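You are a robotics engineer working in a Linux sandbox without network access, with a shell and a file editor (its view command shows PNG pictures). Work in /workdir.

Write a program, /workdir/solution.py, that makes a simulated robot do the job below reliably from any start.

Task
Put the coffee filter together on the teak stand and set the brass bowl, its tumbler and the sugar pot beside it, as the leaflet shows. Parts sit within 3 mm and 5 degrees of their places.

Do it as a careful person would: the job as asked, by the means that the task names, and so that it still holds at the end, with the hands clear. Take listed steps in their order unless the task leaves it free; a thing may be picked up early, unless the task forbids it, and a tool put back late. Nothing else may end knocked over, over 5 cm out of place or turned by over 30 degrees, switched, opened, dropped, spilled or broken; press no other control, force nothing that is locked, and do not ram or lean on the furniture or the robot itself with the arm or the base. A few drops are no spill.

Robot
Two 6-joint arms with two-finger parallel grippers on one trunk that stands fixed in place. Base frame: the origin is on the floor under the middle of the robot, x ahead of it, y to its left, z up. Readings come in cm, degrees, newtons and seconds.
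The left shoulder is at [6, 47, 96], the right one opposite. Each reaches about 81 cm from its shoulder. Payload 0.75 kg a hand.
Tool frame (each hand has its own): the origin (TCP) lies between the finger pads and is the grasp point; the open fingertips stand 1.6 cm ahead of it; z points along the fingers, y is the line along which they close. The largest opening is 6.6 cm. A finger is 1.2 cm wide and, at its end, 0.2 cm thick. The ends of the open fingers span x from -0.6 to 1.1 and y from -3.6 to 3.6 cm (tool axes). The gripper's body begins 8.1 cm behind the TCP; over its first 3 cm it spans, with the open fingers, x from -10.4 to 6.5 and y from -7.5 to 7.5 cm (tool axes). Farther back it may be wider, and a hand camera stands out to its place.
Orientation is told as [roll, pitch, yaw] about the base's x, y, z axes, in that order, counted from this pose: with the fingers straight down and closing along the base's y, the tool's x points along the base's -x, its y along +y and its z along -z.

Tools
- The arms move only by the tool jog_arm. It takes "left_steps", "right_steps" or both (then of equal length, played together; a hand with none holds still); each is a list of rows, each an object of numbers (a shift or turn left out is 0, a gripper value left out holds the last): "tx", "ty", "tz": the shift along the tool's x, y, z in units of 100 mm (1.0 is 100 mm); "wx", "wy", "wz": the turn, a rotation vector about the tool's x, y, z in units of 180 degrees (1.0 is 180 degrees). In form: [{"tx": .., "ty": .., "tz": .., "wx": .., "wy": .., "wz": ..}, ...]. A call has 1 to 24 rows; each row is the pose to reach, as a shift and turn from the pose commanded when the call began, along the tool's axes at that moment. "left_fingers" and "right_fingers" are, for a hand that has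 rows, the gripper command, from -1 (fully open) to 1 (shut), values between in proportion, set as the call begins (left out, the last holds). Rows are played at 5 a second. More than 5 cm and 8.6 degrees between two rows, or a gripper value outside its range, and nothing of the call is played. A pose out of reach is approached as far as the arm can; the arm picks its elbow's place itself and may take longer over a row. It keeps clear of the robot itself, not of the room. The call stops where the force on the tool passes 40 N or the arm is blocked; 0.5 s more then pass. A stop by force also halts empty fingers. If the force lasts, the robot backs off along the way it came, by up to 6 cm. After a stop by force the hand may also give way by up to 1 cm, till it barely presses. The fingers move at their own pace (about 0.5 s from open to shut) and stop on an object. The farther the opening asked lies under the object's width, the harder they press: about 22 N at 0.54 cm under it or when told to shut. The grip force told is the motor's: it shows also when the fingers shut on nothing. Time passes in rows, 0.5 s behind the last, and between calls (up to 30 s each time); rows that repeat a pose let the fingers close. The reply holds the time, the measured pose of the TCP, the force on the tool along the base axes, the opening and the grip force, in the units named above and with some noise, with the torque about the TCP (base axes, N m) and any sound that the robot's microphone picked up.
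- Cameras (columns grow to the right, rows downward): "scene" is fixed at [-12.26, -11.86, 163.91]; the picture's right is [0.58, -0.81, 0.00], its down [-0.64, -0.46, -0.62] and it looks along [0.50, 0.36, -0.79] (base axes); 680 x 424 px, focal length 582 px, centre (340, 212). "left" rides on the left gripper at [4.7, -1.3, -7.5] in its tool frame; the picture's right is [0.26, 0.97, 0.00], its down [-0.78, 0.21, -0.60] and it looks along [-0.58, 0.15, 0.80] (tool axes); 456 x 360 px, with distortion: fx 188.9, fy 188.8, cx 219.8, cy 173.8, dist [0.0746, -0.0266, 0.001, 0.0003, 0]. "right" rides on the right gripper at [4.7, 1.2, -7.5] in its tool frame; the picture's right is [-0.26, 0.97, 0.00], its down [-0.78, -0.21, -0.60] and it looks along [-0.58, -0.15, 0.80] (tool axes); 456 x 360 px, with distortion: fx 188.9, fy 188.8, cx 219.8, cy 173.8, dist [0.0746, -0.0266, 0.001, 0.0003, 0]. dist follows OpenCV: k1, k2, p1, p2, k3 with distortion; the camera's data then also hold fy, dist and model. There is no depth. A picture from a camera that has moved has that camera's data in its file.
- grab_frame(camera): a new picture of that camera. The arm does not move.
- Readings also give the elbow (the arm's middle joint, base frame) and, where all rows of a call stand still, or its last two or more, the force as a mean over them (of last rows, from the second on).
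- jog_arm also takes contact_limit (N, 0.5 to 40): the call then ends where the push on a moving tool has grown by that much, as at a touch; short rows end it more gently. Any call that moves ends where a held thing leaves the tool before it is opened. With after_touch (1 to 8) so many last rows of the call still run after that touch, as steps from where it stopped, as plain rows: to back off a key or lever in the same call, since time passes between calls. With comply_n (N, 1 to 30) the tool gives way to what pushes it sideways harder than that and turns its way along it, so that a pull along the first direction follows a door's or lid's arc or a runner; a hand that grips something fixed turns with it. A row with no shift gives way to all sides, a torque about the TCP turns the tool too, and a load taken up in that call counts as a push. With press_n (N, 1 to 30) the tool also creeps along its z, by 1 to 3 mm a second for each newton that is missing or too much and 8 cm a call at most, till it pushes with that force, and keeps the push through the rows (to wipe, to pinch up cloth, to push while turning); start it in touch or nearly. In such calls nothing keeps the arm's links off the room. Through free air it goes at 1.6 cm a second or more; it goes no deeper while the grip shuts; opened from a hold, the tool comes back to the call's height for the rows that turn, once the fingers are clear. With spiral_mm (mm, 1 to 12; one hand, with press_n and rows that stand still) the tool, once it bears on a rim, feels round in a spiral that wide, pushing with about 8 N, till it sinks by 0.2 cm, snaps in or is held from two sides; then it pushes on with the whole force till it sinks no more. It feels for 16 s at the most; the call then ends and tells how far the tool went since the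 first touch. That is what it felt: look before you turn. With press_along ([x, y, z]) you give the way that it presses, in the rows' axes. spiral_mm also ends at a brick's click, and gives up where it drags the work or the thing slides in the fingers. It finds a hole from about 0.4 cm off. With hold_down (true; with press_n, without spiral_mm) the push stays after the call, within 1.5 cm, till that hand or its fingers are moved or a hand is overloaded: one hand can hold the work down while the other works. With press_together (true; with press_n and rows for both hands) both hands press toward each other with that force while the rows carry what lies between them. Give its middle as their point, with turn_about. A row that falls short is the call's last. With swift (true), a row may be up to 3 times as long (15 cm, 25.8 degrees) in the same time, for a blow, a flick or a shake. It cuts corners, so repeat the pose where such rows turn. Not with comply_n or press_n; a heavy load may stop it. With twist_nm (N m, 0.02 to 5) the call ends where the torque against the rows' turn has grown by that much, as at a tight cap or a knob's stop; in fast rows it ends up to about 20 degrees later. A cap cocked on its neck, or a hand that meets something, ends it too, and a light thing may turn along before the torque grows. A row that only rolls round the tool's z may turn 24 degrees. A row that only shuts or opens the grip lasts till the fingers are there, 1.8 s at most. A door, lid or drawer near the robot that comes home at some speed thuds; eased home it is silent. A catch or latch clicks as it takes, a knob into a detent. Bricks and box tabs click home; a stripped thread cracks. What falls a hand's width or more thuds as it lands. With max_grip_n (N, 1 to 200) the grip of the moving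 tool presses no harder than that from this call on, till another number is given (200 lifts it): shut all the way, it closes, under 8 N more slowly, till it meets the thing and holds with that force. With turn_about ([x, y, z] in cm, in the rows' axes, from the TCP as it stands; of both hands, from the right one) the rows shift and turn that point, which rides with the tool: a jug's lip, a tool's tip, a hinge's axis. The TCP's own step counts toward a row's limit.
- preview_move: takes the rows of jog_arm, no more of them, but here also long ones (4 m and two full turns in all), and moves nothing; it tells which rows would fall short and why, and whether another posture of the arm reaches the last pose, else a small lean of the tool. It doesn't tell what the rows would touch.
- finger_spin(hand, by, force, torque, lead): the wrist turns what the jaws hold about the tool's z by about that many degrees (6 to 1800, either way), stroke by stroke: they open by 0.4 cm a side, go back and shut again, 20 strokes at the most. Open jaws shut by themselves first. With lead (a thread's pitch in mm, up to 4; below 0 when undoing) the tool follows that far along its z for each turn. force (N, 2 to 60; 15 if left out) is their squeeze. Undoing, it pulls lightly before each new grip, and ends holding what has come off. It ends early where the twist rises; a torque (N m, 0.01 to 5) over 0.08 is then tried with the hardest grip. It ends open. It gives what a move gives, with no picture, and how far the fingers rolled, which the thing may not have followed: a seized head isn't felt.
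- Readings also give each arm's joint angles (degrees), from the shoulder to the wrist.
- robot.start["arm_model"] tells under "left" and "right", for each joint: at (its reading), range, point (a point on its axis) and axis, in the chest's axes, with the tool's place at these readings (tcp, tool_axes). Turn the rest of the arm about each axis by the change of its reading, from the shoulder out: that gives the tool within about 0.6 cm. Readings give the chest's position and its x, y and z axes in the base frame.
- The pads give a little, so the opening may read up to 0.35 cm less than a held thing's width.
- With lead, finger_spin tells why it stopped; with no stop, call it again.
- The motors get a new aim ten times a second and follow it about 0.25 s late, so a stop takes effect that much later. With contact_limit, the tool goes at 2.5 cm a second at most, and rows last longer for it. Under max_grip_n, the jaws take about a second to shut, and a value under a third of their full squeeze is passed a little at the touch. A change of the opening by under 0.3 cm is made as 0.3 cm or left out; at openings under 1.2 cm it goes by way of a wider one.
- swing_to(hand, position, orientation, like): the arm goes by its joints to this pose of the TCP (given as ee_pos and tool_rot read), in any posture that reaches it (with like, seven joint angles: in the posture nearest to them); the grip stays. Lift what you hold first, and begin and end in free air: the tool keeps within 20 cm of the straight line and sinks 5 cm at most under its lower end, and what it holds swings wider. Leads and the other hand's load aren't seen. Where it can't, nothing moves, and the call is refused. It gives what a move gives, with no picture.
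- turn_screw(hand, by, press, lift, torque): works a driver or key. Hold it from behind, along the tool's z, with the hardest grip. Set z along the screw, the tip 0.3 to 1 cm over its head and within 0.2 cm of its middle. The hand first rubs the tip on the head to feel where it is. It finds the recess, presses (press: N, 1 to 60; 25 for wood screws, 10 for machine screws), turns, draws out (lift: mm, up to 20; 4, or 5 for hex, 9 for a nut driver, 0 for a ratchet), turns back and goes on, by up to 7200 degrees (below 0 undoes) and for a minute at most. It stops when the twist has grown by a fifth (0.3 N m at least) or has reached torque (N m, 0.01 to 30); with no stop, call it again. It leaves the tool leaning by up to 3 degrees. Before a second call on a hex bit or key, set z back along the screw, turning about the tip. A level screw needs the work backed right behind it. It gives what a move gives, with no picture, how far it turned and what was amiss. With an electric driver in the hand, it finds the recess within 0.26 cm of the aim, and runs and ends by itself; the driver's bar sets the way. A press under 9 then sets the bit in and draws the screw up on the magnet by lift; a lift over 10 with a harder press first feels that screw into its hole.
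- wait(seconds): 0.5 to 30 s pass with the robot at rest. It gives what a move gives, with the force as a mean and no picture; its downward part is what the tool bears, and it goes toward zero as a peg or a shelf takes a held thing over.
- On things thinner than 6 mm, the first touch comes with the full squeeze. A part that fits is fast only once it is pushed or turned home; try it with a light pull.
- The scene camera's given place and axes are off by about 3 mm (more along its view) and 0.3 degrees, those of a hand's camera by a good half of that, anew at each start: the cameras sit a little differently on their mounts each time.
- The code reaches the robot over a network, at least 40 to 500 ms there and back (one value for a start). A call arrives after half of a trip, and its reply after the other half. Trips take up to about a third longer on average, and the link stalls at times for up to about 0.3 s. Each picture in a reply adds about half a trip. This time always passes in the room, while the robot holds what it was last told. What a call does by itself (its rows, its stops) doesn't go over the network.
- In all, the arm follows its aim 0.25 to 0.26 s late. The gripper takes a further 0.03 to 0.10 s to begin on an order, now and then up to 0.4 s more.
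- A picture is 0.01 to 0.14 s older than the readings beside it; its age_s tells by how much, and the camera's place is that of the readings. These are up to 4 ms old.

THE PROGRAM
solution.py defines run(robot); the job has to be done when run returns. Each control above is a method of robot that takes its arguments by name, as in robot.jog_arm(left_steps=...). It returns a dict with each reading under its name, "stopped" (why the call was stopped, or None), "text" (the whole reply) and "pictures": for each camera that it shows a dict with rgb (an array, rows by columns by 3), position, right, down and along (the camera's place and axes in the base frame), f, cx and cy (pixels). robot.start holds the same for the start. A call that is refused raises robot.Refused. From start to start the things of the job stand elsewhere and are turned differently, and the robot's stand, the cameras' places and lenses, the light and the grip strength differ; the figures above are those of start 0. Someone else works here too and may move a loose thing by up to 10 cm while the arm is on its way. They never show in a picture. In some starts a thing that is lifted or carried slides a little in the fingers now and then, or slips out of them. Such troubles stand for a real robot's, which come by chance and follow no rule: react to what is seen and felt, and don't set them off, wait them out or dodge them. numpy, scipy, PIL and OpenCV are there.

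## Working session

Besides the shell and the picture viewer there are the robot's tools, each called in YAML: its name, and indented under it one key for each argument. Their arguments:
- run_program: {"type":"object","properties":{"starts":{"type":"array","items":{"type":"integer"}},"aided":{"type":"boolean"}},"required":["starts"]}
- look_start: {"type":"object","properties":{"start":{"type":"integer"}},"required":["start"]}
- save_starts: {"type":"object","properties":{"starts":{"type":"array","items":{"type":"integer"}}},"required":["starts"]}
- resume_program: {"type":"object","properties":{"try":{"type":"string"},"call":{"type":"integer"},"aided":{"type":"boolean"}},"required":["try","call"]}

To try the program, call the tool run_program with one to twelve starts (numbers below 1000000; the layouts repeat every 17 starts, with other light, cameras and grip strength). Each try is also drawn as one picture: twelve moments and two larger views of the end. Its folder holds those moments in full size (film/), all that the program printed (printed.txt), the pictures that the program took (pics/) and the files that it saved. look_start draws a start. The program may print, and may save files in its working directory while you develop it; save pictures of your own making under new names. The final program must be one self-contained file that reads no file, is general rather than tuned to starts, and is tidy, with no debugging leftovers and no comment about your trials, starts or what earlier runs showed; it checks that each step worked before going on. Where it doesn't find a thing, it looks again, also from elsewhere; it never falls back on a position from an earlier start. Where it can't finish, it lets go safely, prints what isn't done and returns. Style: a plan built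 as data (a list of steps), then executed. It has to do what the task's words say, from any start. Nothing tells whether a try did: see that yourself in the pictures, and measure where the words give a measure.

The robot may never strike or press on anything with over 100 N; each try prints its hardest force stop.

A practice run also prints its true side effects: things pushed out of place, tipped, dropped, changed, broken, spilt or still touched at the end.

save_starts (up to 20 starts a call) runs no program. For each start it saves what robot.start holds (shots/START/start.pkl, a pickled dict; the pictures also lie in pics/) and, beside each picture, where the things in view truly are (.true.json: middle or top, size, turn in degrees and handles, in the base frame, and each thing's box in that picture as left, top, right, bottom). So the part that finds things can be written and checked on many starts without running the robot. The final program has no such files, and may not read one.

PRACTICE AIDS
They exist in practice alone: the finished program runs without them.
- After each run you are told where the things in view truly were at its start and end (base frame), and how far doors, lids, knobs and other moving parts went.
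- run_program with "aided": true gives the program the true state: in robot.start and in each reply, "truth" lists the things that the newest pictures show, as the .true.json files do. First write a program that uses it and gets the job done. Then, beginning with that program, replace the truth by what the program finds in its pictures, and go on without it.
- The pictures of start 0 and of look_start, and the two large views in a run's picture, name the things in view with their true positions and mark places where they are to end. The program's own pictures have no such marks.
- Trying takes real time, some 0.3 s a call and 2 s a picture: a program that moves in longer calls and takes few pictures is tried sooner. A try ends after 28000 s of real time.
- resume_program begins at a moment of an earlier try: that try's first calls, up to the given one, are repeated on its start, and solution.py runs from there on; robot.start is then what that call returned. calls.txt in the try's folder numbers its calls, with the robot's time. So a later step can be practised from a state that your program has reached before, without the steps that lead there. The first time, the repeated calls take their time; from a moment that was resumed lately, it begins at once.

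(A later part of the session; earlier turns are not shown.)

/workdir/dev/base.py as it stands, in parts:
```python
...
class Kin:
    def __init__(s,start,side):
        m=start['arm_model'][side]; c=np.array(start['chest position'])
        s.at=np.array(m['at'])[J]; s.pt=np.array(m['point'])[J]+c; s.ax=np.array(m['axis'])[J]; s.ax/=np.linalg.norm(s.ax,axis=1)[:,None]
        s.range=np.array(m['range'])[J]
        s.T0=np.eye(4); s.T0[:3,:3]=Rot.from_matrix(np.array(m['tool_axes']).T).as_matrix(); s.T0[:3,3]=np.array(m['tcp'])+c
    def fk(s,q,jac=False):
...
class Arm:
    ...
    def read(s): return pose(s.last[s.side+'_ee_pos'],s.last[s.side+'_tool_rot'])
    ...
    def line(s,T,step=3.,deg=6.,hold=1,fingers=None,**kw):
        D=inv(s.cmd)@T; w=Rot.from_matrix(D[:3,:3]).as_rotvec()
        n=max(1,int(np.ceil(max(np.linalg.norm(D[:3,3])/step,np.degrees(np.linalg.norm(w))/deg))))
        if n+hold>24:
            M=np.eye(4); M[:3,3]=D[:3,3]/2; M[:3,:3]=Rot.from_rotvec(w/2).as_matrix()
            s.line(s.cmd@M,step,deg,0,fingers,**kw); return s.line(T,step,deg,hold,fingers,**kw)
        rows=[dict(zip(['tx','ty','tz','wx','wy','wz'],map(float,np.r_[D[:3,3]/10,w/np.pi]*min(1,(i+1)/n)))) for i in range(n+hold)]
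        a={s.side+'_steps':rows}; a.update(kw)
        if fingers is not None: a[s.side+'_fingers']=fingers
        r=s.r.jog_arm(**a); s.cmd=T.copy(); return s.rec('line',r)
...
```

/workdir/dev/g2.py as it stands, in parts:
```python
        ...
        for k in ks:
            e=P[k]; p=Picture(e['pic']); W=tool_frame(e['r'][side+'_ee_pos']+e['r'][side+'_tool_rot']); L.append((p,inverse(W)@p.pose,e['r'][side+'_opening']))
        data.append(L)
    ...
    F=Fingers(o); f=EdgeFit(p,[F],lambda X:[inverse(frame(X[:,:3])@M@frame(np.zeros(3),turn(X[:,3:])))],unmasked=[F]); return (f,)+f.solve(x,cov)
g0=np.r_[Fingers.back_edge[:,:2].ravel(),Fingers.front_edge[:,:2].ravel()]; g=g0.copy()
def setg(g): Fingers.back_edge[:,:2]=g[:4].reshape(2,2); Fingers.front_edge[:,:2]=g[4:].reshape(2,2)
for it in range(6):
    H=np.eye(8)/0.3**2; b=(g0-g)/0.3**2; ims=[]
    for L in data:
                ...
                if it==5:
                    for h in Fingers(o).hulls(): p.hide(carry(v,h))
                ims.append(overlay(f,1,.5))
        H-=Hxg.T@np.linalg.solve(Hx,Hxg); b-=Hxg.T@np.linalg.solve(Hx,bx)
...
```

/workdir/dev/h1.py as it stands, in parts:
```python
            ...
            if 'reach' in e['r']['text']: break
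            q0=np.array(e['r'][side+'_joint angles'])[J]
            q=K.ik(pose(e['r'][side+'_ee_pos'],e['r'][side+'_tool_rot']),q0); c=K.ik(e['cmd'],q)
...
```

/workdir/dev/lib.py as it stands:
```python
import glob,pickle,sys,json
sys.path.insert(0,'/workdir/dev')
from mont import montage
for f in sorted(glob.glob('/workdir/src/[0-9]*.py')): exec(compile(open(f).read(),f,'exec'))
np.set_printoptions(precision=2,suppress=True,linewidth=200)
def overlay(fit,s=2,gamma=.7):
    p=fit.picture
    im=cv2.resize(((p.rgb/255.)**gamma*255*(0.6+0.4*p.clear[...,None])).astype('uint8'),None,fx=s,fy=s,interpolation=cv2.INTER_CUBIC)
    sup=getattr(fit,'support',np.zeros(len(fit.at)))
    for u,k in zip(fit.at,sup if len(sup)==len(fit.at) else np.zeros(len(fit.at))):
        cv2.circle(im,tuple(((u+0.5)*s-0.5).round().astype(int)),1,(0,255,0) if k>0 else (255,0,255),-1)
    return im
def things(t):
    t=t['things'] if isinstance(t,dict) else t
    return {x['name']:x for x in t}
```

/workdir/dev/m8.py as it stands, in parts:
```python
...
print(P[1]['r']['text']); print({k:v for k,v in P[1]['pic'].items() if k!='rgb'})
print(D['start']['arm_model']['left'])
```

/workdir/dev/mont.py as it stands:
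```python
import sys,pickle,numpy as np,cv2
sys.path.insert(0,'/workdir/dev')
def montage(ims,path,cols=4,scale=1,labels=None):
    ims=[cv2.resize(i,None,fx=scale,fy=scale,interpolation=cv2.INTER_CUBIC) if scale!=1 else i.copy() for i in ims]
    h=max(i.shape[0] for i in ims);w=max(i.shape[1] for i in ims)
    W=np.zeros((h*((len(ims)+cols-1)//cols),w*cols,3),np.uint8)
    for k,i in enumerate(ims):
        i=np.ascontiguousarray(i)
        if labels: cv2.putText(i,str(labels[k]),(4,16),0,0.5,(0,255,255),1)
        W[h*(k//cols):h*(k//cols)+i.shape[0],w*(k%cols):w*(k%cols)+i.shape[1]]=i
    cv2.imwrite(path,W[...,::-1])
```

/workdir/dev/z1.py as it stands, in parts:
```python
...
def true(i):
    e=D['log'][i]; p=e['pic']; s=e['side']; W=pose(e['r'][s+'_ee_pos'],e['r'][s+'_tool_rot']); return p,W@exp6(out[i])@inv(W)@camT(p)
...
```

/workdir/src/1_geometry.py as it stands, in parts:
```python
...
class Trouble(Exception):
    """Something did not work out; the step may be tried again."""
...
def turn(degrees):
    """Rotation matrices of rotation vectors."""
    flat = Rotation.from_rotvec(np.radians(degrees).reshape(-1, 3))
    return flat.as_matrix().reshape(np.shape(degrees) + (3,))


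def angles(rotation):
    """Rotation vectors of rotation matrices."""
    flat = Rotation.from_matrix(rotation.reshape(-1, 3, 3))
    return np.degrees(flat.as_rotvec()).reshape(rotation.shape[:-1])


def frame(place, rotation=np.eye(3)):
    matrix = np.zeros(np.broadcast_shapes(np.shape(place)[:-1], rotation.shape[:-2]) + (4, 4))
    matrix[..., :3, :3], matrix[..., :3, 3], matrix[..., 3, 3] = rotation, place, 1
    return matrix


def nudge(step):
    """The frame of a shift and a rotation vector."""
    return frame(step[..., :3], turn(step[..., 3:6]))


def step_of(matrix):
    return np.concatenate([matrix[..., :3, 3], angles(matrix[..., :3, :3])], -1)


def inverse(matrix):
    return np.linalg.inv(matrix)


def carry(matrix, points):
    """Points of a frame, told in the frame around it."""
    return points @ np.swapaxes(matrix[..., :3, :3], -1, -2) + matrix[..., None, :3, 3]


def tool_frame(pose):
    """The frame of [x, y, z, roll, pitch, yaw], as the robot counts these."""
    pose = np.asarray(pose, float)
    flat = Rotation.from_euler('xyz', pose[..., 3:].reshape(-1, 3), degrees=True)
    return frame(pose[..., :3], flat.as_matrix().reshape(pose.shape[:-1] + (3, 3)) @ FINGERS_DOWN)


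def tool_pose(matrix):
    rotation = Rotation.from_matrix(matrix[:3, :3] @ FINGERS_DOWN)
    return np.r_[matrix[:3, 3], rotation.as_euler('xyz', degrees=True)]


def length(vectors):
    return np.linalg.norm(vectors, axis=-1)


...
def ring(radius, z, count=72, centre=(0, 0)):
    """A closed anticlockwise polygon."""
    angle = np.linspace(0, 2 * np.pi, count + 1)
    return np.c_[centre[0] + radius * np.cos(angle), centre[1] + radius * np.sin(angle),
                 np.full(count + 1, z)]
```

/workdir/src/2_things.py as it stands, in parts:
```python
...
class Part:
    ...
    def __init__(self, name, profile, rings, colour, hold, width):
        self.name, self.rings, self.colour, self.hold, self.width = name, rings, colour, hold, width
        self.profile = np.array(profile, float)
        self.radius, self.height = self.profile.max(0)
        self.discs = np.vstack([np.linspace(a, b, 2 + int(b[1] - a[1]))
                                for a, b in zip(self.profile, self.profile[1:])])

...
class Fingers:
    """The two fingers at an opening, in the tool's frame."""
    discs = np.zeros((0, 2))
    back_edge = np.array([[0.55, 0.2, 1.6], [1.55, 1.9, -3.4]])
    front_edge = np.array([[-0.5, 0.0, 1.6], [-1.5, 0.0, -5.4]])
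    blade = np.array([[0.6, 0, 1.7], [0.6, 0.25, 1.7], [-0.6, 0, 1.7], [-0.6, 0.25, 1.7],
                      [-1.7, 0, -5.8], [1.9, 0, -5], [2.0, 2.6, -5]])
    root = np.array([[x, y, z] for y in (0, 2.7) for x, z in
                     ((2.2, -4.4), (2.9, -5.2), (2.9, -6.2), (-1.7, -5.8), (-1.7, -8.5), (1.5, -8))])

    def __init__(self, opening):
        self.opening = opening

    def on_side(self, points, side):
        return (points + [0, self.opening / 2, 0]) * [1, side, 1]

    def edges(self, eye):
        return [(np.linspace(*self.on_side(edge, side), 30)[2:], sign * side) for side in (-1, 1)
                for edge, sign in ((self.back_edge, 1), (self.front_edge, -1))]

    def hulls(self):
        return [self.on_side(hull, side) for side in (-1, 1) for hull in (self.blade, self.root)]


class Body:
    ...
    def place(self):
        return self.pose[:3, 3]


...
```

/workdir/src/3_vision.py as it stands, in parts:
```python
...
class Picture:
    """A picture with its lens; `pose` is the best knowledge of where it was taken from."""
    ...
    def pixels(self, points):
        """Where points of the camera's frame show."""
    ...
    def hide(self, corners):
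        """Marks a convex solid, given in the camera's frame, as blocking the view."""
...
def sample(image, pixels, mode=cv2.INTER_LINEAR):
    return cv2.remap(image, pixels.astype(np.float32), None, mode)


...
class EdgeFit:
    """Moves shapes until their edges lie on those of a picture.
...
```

View /workdir/pics/g2.png

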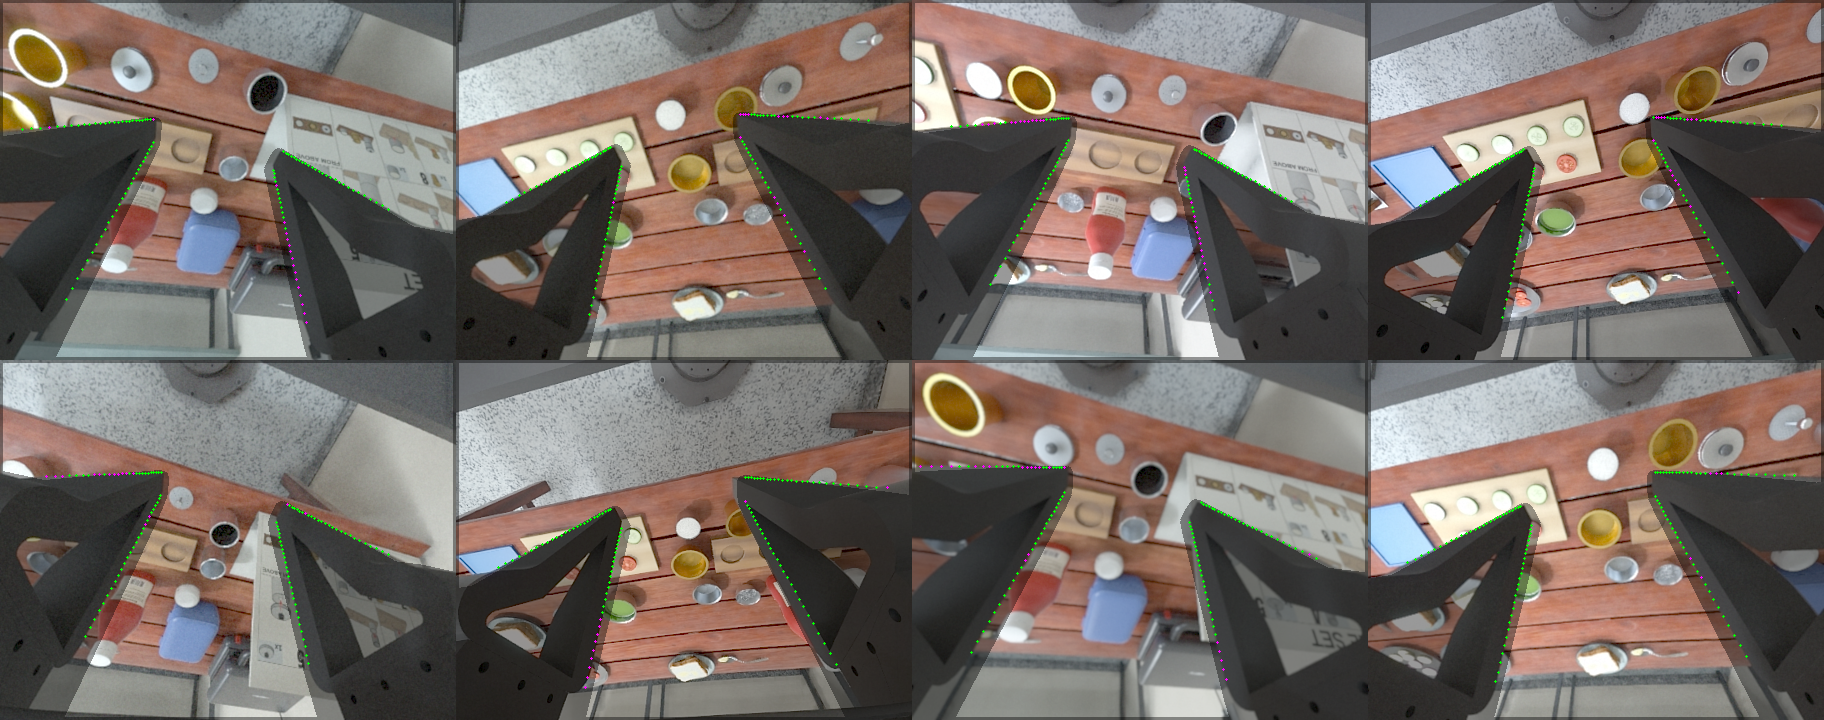

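```bash
cd /workdir; python - <<'EOF'
import re
s=open('src/2_things.py').read()
s=s.replace("""    back_edge = np.array([[0.55, 0.2, 1.6], [1.55, 1.9, -3.4]])
    front_edge = np.array([[-0.5, 0.0, 1.6], [-1.5, 0.0, -5.4]])
""","""    outline = np.array([[[1.95, 1.6, -3.4], [0.8, 0.1, 1.6]],
                        [[0.8, 0.0, 1.6], [-0.2, 0.0, 1.6]],
                        [[-0.2, 0.0, 1.6], [-1.2, 0.0, -5.4]]])
""")
s=s.replace("""        return [(np.linspace(*self.on_side(edge, side), 30)[2:], sign * side) for side in (-1, 1)
                for edge, sign in ((self.back_edge, 1), (self.front_edge, -1))]
""","""        return [(np.linspace(*self.on_side(edge, side), count)[2:-1], -side) for side in (-1, 1)
                for edge, count in zip(self.outline, (30, 12, 30))]
""")
open('src/2_things.py','w').write(s)
s=open('dev/g2.py').read()
s=s.replace("(1,2)","(1,2,3)").replace("(6,7)","(6,7,8)")
s=s.replace("g0=np.r_[Fingers.back_edge[:,:2].ravel(),Fingers.front_edge[:,:2].ravel()]","g0=np.array([1.95,1.6,.8,.1,0,-.2,-1.2,0])")
s=re.sub(r"def setg.*","def setg(g): Fingers.outline[:,:,:2]=[[[g[0],g[1]],[g[2],g[3]]],[[g[2],g[4]],[g[5],g[4]]],[[g[5],g[4]],[g[6],g[7]]]]",s)
s=s.replace("range(6):\n    H","range(10):\n    H").replace("it==5","it==9").replace("it<2","it<4").replace("if o>6:","if 4>o or o>6:").replace("overlay(f,1,.5)","overlay(f,2,.5)[160:560,200:660]")
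s=s.replace("for h in Fingers(o).hulls(): p.hide(carry(v,h))","pass")
open('dev/g2.py','w').write(s)
EOF
cd dev; python g2.py
```

```text
[ 1.99  1.79  0.79  0.25  0.03 -0.18 -1.04  0.01]
[ 1.97  1.9   0.83  0.17  0.05 -0.2  -1.02  0.07]
[ 1.88  2.1   0.83  0.07  0.05 -0.22 -1.1   0.12]
[ 1.85  2.18  0.83  0.05  0.05 -0.22 -1.11  0.13]
[ 1.84  2.18  0.77  0.18  0.03 -0.25 -1.29  0.17]
[ 1.85  2.19  0.79  0.18  0.01 -0.21 -1.51  0.25]
[ 1.85  2.22  0.8   0.17  0.01 -0.19 -1.7   0.32]
[ 1.87  2.26  0.83  0.18 -0.01 -0.13 -2.18  0.52]
[ 1.91  2.19  0.88  0.1  -0.01 -0.1  -2.41  0.61]
[ 0.23  0.19  0.09  0.12  0.05 -0.09] [ 0.7   0.23 -0.    0.   -0.    0.69  0.22  0.04 -0.   -0.01  0.65  0.3  -0.   -0.01  0.  ]
[ 0.2  -0.05 -0.13 -0.14  0.16  0.33] [ 0.7   0.27  0.   -0.   -0.    0.73  0.25  0.04 -0.02  0.04  0.61  0.39 -0.02 -0.03  0.05]
[ 0.42  0.05 -0.3  -0.05  0.03  0.04] [ 0.61  0.23  0.    0.   -0.01  0.56  0.28  0.03  0.01 -0.03  0.69  0.29 -0.01  0.03  0.04]
[ 0.25 -0.18 -0.09  0.    0.17  0.2 ] [ 0.69  0.22  0.   -0.   -0.    0.7   0.25 -0.01 -0.01  0.03  0.64  0.3  -0.03 -0.02  0.07]
[ 0.02 -0.19 -0.47 -0.15 -0.09 -0.07] [ 0.65  0.25  0.   -0.   -0.    0.61  0.3  -0.02 -0.04  0.06  0.64  0.32 -0.03 -0.01  0.08]
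[ 0.29  0.22 -0.53 -0.21  0.16  0.13] [ 0.71  0.23  0.    0.   -0.01  0.69  0.17 -0.05  0.02  0.02  0.67  0.28 -0.03 -0.01  0.06]
[-0.4   0.09  0.15 -0.22 -0.07 -0.22] [ 0.66  0.34  0.   -0.    0.    0.59  0.26 -0.01  0.01  0.05  0.54  0.38 -0.03  0.04  0.04]
[-0.1   0.05  0.15 -0.14  0.09  0.1 ] [ 0.75  0.27  0.   -0.    0.    0.75  0.21 -0.   -0.03  0.03  0.59  0.38 -0.05 -0.04  0.06]
[ 1.86  2.35  0.84  0.23 -0.01 -0.11 -2.65  0.69]
```

View /workdir/pics/g2.png

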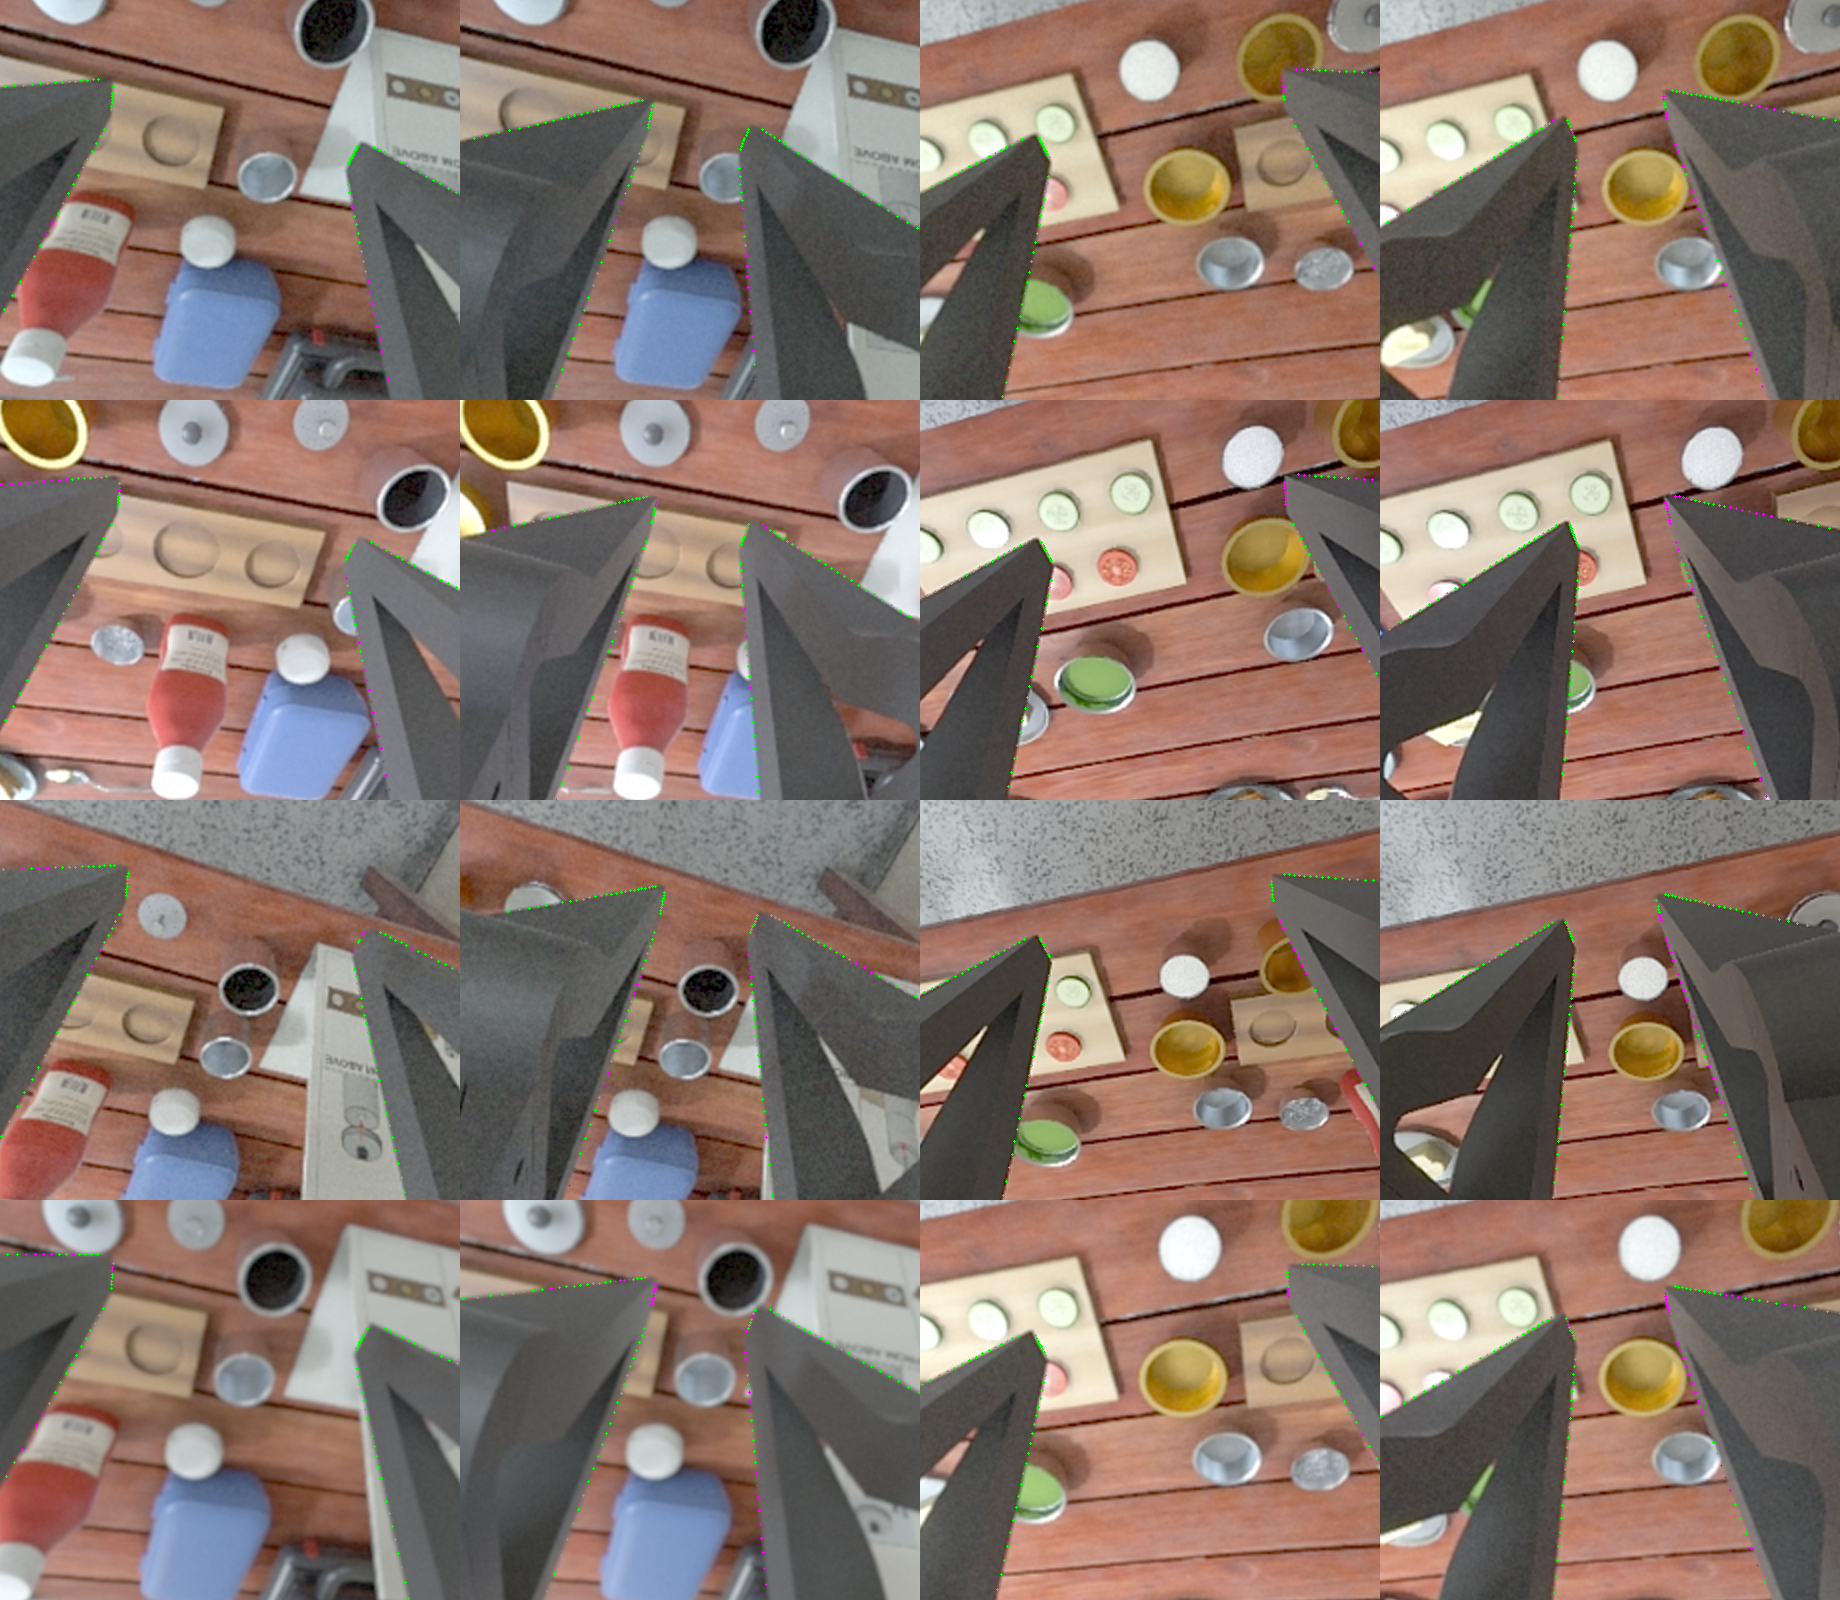

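```bash
cd /workdir; python - <<'EOF'
s=open('src/2_things.py').read()
a=s.index("    outline = np.array"); b=s.index("    def __init__(self, opening)")
s=s[:a]+"""    outline = np.array([[[1.85, 2.2, -3.4], [0.8, 0.15, 1.6]],
                        [[0.8, 0.02, 1.6], [-0.2, 0.02, 1.6]],
                        [[-0.2, 0.03, 1.6], [-1.1, 0.12, -5.4]]])
    blade = np.array([[x, y, z] for x, z, thick in ((0.8, 1.6, 0.2), (-0.2, 1.6, 0.2),
                                                    (2.15, -5, 2.9), (-1.25, -5.8, 2.9))
                      for y in (0, thick)])
    root = np.array([[x, y, z] for y in (0, 2.9) for x, z in (
        (2.3, -4.4), (2.9, -5.2), (2.9, -6.2), (-1.3, -5.8), (-1.3, -8.5), (2, -8))])

"""+s[b:]
open('src/2_things.py','w').write(s)
EOF
cat > dev/c1.py <<'EOF'
from lib import *
names={'teak coffee stand':None,'empty lower pot':6,'upper coffee pot':7.2,'coffee plunger':.15,'filter lid':1.3,'brass bowl':4,'brass tumbler':7.4,'sugar pot':4.2}
out={}
for s in range(17):
    st=pickle.load(open(f'/workdir/shots/{s}/start.pkl','rb')); T=things(json.load(open(f'/workdir/shots/{s}/pics/000_scene.true.json')))
    p=Picture(st['pictures']['scene'])
    def col(P):
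        u=p.pixels(carry(inverse(p.pose),P)); return np.median(sample(p.rgb,u[None])[0],0)
    if 'teak coffee stand' not in T: print(s,'nostand'); continue
    S=np.array(T['teak coffee stand']['centre']); g=np.mgrid[-1:1:15j,-1:1:15j].reshape(2,-1).T
    out.setdefault('table',[]).append(col(np.c_[S[:2]+g*[18,22],np.full(225,76)]))
    out.setdefault('teak',[]).append(col(np.c_[S[:2]+g*[4.5,13],np.full(225,77.8)]))
    for n,h in names.items():
        if h and n in T: out.setdefault(n,[]).append(col(ring(1.8,76+h,30,T[n]['centre'][:2])))
for n,v in out.items():
    v=np.array(v); print(n.ljust(18),len(v),'R',np.percentile(v[:,0],[0,50,100]),'G/R',np.percentile(v[:,1]/v[:,0],[0,50,100]),'B/G',np.percentile(v[:,2]/v[:,1],[0,50,100]))
EOF
cd dev; python c1.py
```

```text
table              17 R [ 54.78  71.57 100.9 ] G/R [0.5  0.58 0.71] B/G [0.7  0.76 0.92]
teak               17 R [ 50.    89.98 124.83] G/R [0.68 0.72 0.92] B/G [0.56 0.66 0.85]
empty lower pot    17 R [26.61 44.3  71.64] G/R [0.76 1.15 1.29] B/G [0.9  1.13 1.26]
upper coffee pot   17 R [14.6  26.47 59.81] G/R [0.81 1.04 1.25] B/G [0.88 1.06 1.2 ]
coffee plunger     17 R [ 35.45  88.2  120.21] G/R [0.51 1.04 1.1 ] B/G [0.79 1.04 1.12]
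filter lid         17 R [ 65.98  84.26 108.97] G/R [0.97 1.02 1.08] B/G [0.73 0.99 1.05]
brass bowl         17 R [ 40.53  85.05 138.07] G/R [0.55 0.63 1.04] B/G [0.02 0.16 0.97]
brass tumbler      17 R [ 45.94  74.81 108.86] G/R [0.43 0.56 0.72] B/G [0.04 0.16 0.31]
sugar pot          17 R [ 88.72 191.65 229.58] G/R [0.89 1.06 1.11] B/G [0.97 1.03 1.06]
```

```bash
cd /workdir; cat > src/4_search.py <<'EOF'
def ramp(values, low, high):
    return np.clip((values - low) / (high - low), 0, 1)


class TopView:
    """A picture laid flat on a level plane over the table, with its colours told apart."""
    per_cm = 3
    grid = np.moveaxis(np.mgrid[12:80:1 / per_cm, -50:62:1 / per_cm], 0, -1)

    def __init__(self, picture, height):
        self.picture, self.height = picture, height
        pixels, self.known = self.lookup(height)
        self.rgb = sample(cv2.GaussianBlur(picture.rgb, (0, 0), 0.7), pixels)
        red, green, blue = np.moveaxis(self.rgb, -1, 0)
        warmth = (red - blue) / (np.maximum(red, blue) + 3)
        hue = (green - blue) / np.maximum(red - blue, 2)
        wood = (warmth > 0.3) & (hue < 0.35) & (self.known > 0)
        light = green / (np.median(red[wood]) if wood.any() else 80)
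        grey = ramp(np.abs(warmth + 0.07), 0.4, 0.25)
        self.colours = {
            'teak': ramp(warmth, 0.12, 0.25) * ramp(warmth, 0.85, 0.7)
            * ramp(hue, 0.27, 0.38) * ramp(hue, 0.72, 0.6),
            'brass': ramp(warmth, 0.6, 0.78) * ramp(hue, 0.3, 0.42),
            'steel': grey * ramp(light, 0.2, 0.4),
            'dark': ramp(light, 0.4, 0.2) * ramp(warmth, 0.6, 0.4),
            'white': grey * ramp(light, 0.9, 1.5)}

    def lookup(self, height):
        points = np.dstack([self.grid, np.full(self.grid.shape[:2], TABLE + height)])
        seen = carry(inverse(self.picture.pose), points)
        pixels = self.picture.pixels(seen)
        ahead = seen[..., 2] > 0.5 * length(seen)
        return pixels, (sample(self.picture.clear, pixels, cv2.INTER_NEAREST) * ahead)

    def offsets(self, reach):
        count = int(reach * self.per_cm)
        return np.mgrid[-count:count + 1, -count:count + 1] / self.per_cm

    def mean(self, values, kernel):
        """The mean under the kernel at every place; what isn't seen counts as zero."""
        return cv2.filter2D((values * self.known).astype(np.float32), -1,
                            (kernel / np.abs(kernel).sum()).astype(np.float32),
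                            borderType=cv2.BORDER_CONSTANT)

    def rim(self, radius, sign):
        """How well a circular edge of this radius shows round every place, from 0 to 1."""
        tone = np.sqrt(self.rgb[..., 1] + 4)
        slopes = np.gradient(tone / max(tone[self.known > 0].mean(), 1)) if self.known.any() else [tone] * 2
        size = np.hypot(*slopes) + 0.03
        x, y = self.offsets(radius + 1)
        band = ramp(np.abs(np.hypot(x, y) - radius), 0.4, 0)
        return -sign * 2 / np.pi * 2 * sum(self.mean(slope / size, band * offset) for slope, offset
                                       in zip(slopes, (x, y))) / 2 * 1.0


def stand_guesses(picture):
    """Poses of the stand that the teak colour suggests, the likeliest first."""
    view = TopView(picture, STAND.height)
    teak, (x, y) = view.colours['teak'], view.offsets(18)
    guesses = []
    for yaw in range(-90, 90, 5):
        cos, sin = np.cos(np.radians(yaw)), np.sin(np.radians(yaw))
        beyond = np.maximum(np.abs(cos * x + sin * y) - STAND.half_depth,
                            np.abs(cos * y - sin * x) - STAND.half_width)
        score = view.mean(teak - 0.3, 1.0 * (beyond < 0)) - view.mean(
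            teak - 0.3, 1.0 * (beyond > 0.5) * (beyond < 3))
        best = np.unravel_index(score.argmax(), score.shape)
        guesses.append((score[best], frame(np.r_[view.grid[best], TABLE], turn(UP * yaw))))
    return sorted(guesses, key=lambda guess: -guess[0])


EOF
cat > src/5_arm.py <<'EOF'
# --------------------------------------------------------------------------------------- arm

class Arm:
    """One arm, with running estimates of how it errs and of how its joints stick."""
    JOINTS = [0, 1, 3, 4, 5, 6]
    BASE, OFFSET, FLEX, PLAY, MOUNT = (slice(k, k + 6) for k in range(0, 30, 6))
    ERROR_SPREAD = np.array([1, 1, 1, 0.15, 0.15, 0.5,
                             1, 1, 1, 2.5, 2.5, 2.5,
                             0, 0.15, 0.15, 0.5, 0.5, 0.5,
                             0.08, 0.08, 0.08, 0.12, 0.12, 0.12,
                             0.17, 0.17, 0.35, 0.2, 0.2, 0.2])
    FRICTION = np.array([0.3, 0.55, 0.38, 0.25, 0.15, 0.25])

    def __init__(self, robot, side):
        self.robot, self.side, self.sign = robot, side, 1 if side == 'left' else -1
        start = robot.start
        model, chest = start['arm_model'][side], np.array(start['chest position'])
        self.home, self.limits, pivots, axes = (np.array(model[key], float)[self.JOINTS]
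                                                for key in ('at', 'range', 'point', 'axis'))
        self.pivots, self.axes = pivots + chest, axes / length(axes)[:, None]
        self.shoulder = self.pivots[1]
        self.home_tool = frame(model['tcp'] + chest, Rotation.from_matrix(
            np.transpose(model['tool_axes'])).as_matrix())
        self.errors, self.covariance = np.zeros(30), np.diag(self.ERROR_SPREAD ** 2)
        self.lead = np.c_[np.zeros((6, 2)), self.FRICTION]
        self.lead_covariance = np.tile(np.diag([0.15, 0.1, 0.08]) ** 2, (6, 1, 1))
        self.read(start)
        self.mount = inverse(self.reading) @ Picture(start['pictures'][side]).pose
        self.last_seen, self.aim, self.held = self.joints, None, None

    def read(self, reply):
        self.reading = tool_frame(np.r_[reply[self.side + '_ee_pos'], reply[self.side + '_tool_rot']])
        self.opening = reply[self.side + '_opening']
        coarse = np.array(reply[self.side + '_joint angles'])[self.JOINTS]
        self.joints = self.solve(self.reading, coarse, lambda joints: self.chain(joints)[0])[0]

    def chain(self, joints):
        """The tool's frame, and the joints' pivots and axes, as the motors tell them."""
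        link, pivots, axes = frame(np.zeros(joints.shape[:-1] + (3,))), [], []
        for k, (pivot, axis) in enumerate(zip(self.pivots, self.axes)):
            pivots.append(link[..., :3, :3] @ pivot + link[..., :3, 3])
            axes.append(link[..., :3, :3] @ axis)
            rotation = turn((joints[..., k:k + 1] - self.home[k]) * axis)
            link = link @ frame(pivot - rotation @ pivot, rotation)
        return link @ self.home_tool, np.stack(pivots, -2), np.stack(axes, -2)

    def loads(self, joints):
        """Roughly the torque of gravity on each joint, in N m."""
        tool, pivots, axes = self.chain(joints)
        masses = ((0.8, pivots[..., 1:3, :].mean(-2), 1), (0.9, pivots[..., 3, :], 3),
                  (0.8, carry(tool, np.array([[-1.8, 0, -11]]))[..., 0, :], 5))
        return sum(-0.1 * mass * np.cross(axes, place[..., None, :] - pivots)[..., 2]
                   * (np.arange(6) <= last) for mass, place, last in masses)

    def tool(self, joints=None, errors=None):
        """Where the tool truly is."""
        joints = self.joints if joints is None else joints
        errors = self.errors if errors is None else errors
        bent = (joints + errors[..., self.OFFSET] + errors[..., self.PLAY]
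                + errors[..., self.FLEX] * self.loads(joints))
        base = frame(self.shoulder) @ nudge(errors[..., self.BASE]) @ frame(-self.shoulder)
        return base @ self.chain(bent)[0]

    def camera_on_tool(self, errors):
        return self.mount @ nudge(errors[..., self.MOUNT])

    def camera(self, errors):
        return self.tool(errors=errors) @ self.camera_on_tool(errors)

    def pose(self):
        """The true pose, with the yaw counted on so that it tells how the wrist is wound."""
        pose = tool_pose(self.tool())
        pose[5] += 360 * np.round((self.joints[5] - self.joints[0] - pose[5]) / 360)
        return pose

    def solve(self, targets, joints, forward):
        """Joint angles that bring `forward` to the targets, and how far it stays off."""
        for _ in range(25):
            now = forward(joints)
            miss = np.concatenate([targets[..., :3, 3] - now[..., :3, 3], 20 * np.radians(
                angles(targets[..., :3, :3] @ np.swapaxes(now[..., :3, :3], -1, -2)))], -1)
            if np.abs(miss).max() < 1e-3:
                break
            _, pivots, axes = self.chain(joints)
            rates = np.concatenate([np.cross(axes, now[..., None, :3, 3] - pivots), 20 * axes], -1)
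            step = np.degrees(np.linalg.solve(rates @ np.swapaxes(rates, -1, -2) + 0.1 * np.eye(6),
                                              rates @ miss[..., None])[..., 0])
            joints = joints + step * 20 / np.maximum(20, np.abs(step).max(-1, keepdims=True))
        return joints, length(miss)

    def joints_for(self, poses):
        """Joint angles for true poses, and the room left to the nearest joint limit."""
        targets = tool_frame(poses)
        wrist = targets[..., :3, 3] - 20 * targets[..., :3, 2] - self.shoulder
        waist = -np.degrees(np.arctan2(wrist[..., 1], wrist[..., 0]))
        guess = np.stack(np.broadcast_arrays(waist, 20, 70, 0, 80, waist + poses[..., 5]), -1)
        joints, miss = self.solve(targets, guess, self.tool)
        room = np.minimum(joints - self.limits[:, 0], self.limits[:, 1] - joints).min(-1)
        room = np.minimum(room, joints[..., 4] - 15)
        return joints, np.where(miss < 0.02, room, -90)

    def forget_play(self):
        """The play in the gears is taken up anew once the joints have moved."""
        keep = np.ones(30)
        keep[self.PLAY] = np.exp(-0.05 - np.abs(self.joints - self.last_seen).max() / 8)
        self.errors, self.last_seen = self.errors * keep, self.joints
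        self.covariance = (self.covariance * np.outer(keep, keep)
                           + np.diag((1 - keep ** 2) * self.ERROR_SPREAD ** 2))

    def take_over(self):
        """Commands the pose where the arm stands, so that later rows count from a known one."""
        pose = tool_pose(self.reading)
        like = np.insert(self.joints, 2, 0.0)
        self.aim = self.reading
        self.read(self.robot.swing_to(hand=self.side, position=pose[:3].tolist(),
                                      orientation=pose[3:].tolist(), like=like.tolist()))

    def play(self, aims, opening=None):
        """Plays commanded frames as rows."""
        for first in range(0, len(aims), 24):
            steps = step_of(inverse(self.aim) @ aims[first:first + 24]) / np.repeat([10, 180], 3)
            order = {self.side + '_steps': [dict(zip(('tx', 'ty', 'tz', 'wx', 'wy', 'wz'), row))
                                            for row in steps.tolist()]}
            if opening is not None:
                order[self.side + '_fingers'] = float(np.clip(1 - opening / 3.3, -1, 1))
            reply = self.robot.jog_arm(**order)
            self.aim = aims[first:first + 24][-1]
            self.read(reply)
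            if reply['stopped'] or 'out of reach' in reply['text']:
                self.take_over()
                raise Trouble(f"the {self.side} arm was stopped: {reply['stopped']}")

    def grip(self, opening):
        self.play(np.array([self.aim] * 4), opening)

    def move(self, *waypoints, pace=3.0, free=True, opening=None):
        """Follows straight lines through true poses, leading each joint by its sag and friction."""
        if self.aim is None:
            self.take_over()
        poses = spaced([self.pose(), *waypoints], pace)
        joints, room = self.joints_for(poses)
        if room.min() < 0.5:
            raise Trouble(f'the {self.side} arm does not reach')
        strides = np.diff(np.vstack([self.joints, joints]), axis=0)
        heading = np.clip(strides / 0.08, -1, 1)
        terms = np.stack([self.loads(joints), np.ones_like(joints), heading], -1)
        aims = joints + (terms * self.lead).sum(-1)
        before = self.joints
        self.play(self.chain(np.vstack([aims, aims[-1:]]))[0], opening)
        if free:
            self.learn_lead(terms[-1], aims[-1] - self.joints, np.abs(joints[-1] - before))

    def learn_lead(self, terms, lead, travel):
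        for k in np.flatnonzero(travel > 0.1):
            covariance = self.lead_covariance[k] + np.diag([0, 0.02, 0.01]) ** 2
            noise = 0.15 + 0.03 * min(travel.max(), 10)
            gain = covariance @ terms[k] / (terms[k] @ covariance @ terms[k] + noise ** 2)
            self.lead[k] += gain * np.clip(lead[k] - terms[k] @ self.lead[k], -0.8, 0.8)
            self.lead_covariance[k] = covariance - np.outer(gain, terms[k] @ covariance)


def spaced(waypoints, pace):
    """Poses along the waypoints, `pace` cm or twice as many degrees apart, easing in and out."""
    waypoints = np.array(waypoints, float)
    legs = np.diff(waypoints, axis=0)
    rows = np.maximum(length(legs[:, :3]), length(legs[:, 3:]) / 2) / pace
    poses = []
    for start, leg, count in zip(waypoints, legs, rows):
        ends = [0.2, 0.7] if count > 1.5 else []
        middle = np.linspace(0.7 * bool(ends), count - 0.7 * bool(ends),
                             1 + int(np.ceil(count - 1.4 * bool(ends))))[1:]
        shares = np.r_[ends, middle, [count - 0.2, count] if ends else []] / max(count, 1e-9)
        poses += [start + share * leg for share in (shares if len(shares) else [1])]
    return np.array(poses)


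EOF
cat > dev/t1.py <<'EOF'
from lib import *
import time
ims=[]; 
for s in range(17):
    st=pickle.load(open(f'/workdir/shots/{s}/start.pkl','rb')); T=things(json.load(open(f'/workdir/shots/{s}/pics/000_scene.true.json')))
    p=Picture(st['pictures']['scene']); S=np.array(T['teak coffee stand']['centre'])
    t=time.time(); G=stand_guesses(p); sc,g=G[0]
    f=EdgeFit(p,[STAND],lambda X:[inverse(p.pose)@g@nudge(X)])
    x,c=f.solve(np.zeros(6),np.diag([1,1,.2,0,0,3])**2); g2=g@nudge(x)
    print(s,round(sc,2),g[:2,3]-S[:2],angles(g[:3,:3])[2].round(),'->',g2[:3,3]-S,angles(g2[:3,:3])[2].round(2),f.match,f.count,round(time.time()-t,2))
    v=TopView(p,4); C=v.colours
    if s<8: ims+= [np.clip(v.rgb*1.6,0,255).astype('uint8')[::-1,::-1],(np.dstack([C['teak']+C['brass']+C['white'],C['brass']+C['white']+.5*C['steel'],C['dark']+C['white']+.5*C['steel']]).clip(0,1)*255).astype('uint8')[::-1,::-1]]
montage(ims,'/workdir/pics/t1.png',cols=4)
EOF
cd dev; python t1.py
```

```text
0 0.66 [-0.5   0.03] -5.0 -> [ 0.2  -0.33 -0.28] -0.48 [0.58] [261] 0.29
1 0.52 [-3.17  3.03] -15.0 -> [-3.16  1.74 -0.8 ] -22.46 [0.34] [261] 0.28
2 0.77 [0.17 0.03] 0.0 -> [-0.04 -0.19 -0.59] 0.09 [0.8] [261] 0.28
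3 0.6 [-0.83 -0.63] 0.0 -> [-1.02 -0.38 -1.07] 0.76 [0.66] [261] 0.29
4 0.68 [ 0.17 -0.63] 5.0 -> [-0.31 -0.57 -0.55] -0.22 [0.8] [261] 0.29
5 0.63 [-0.5  -0.97] 0.0 -> [-0.28 -0.64 -0.95] -0.68 [0.6] [261] 0.27
6 0.74 [-0.5  0.7] 0.0 -> [-0.44  0.45 -0.26] 0.24 [0.79] [261] 0.27
7 0.86 [-0.5   0.03] 0.0 -> [-0.27 -0.15 -0.72] 0.23 [0.81] [261] 0.27
8 0.5 [-0.83  7.7 ] -40.0 -> [-0.62  8.26 -0.98] -41.5 [0.27] [342] 0.29
9 0.48 [ 2.17 12.37] -40.0 -> [ 1.64 11.61 -0.97] -32.01 [0.26] [261] 0.3
10 0.68 [-1.17  0.03] 0.0 -> [-1.33  0.05 -0.88] -0.06 [0.71] [261] 0.28
11 0.52 [-1.17  0.03] -15.0 -> [-1.58 -0.04 -0.85] -18.5 [0.38] [261] 0.28
12 0.6 [-0.83 -1.3 ] 5.0 -> [-0.78 -1.07 -0.9 ] 0.02 [0.71] [261] 0.28
13 0.51 [0.83 0.7 ] 0.0 -> [-0.08  0.54 -0.78] 0.18 [0.59] [261] 0.28
14 0.55 [ 0.17 -0.3 ] 0.0 -> [-0.44 -0.33 -0.78] 0.46 [0.67] [261] 0.29
15 0.77 [ 0.83 -0.3 ] 0.0 -> [ 0.46 -0.75 -0.12] -0.07 [0.79] [261] 0.3
16 0.69 [-0.17  0.03] 5.0 -> [-0.69 -0.07 -0.54] 0.18 [0.68] [261] 0.27
```

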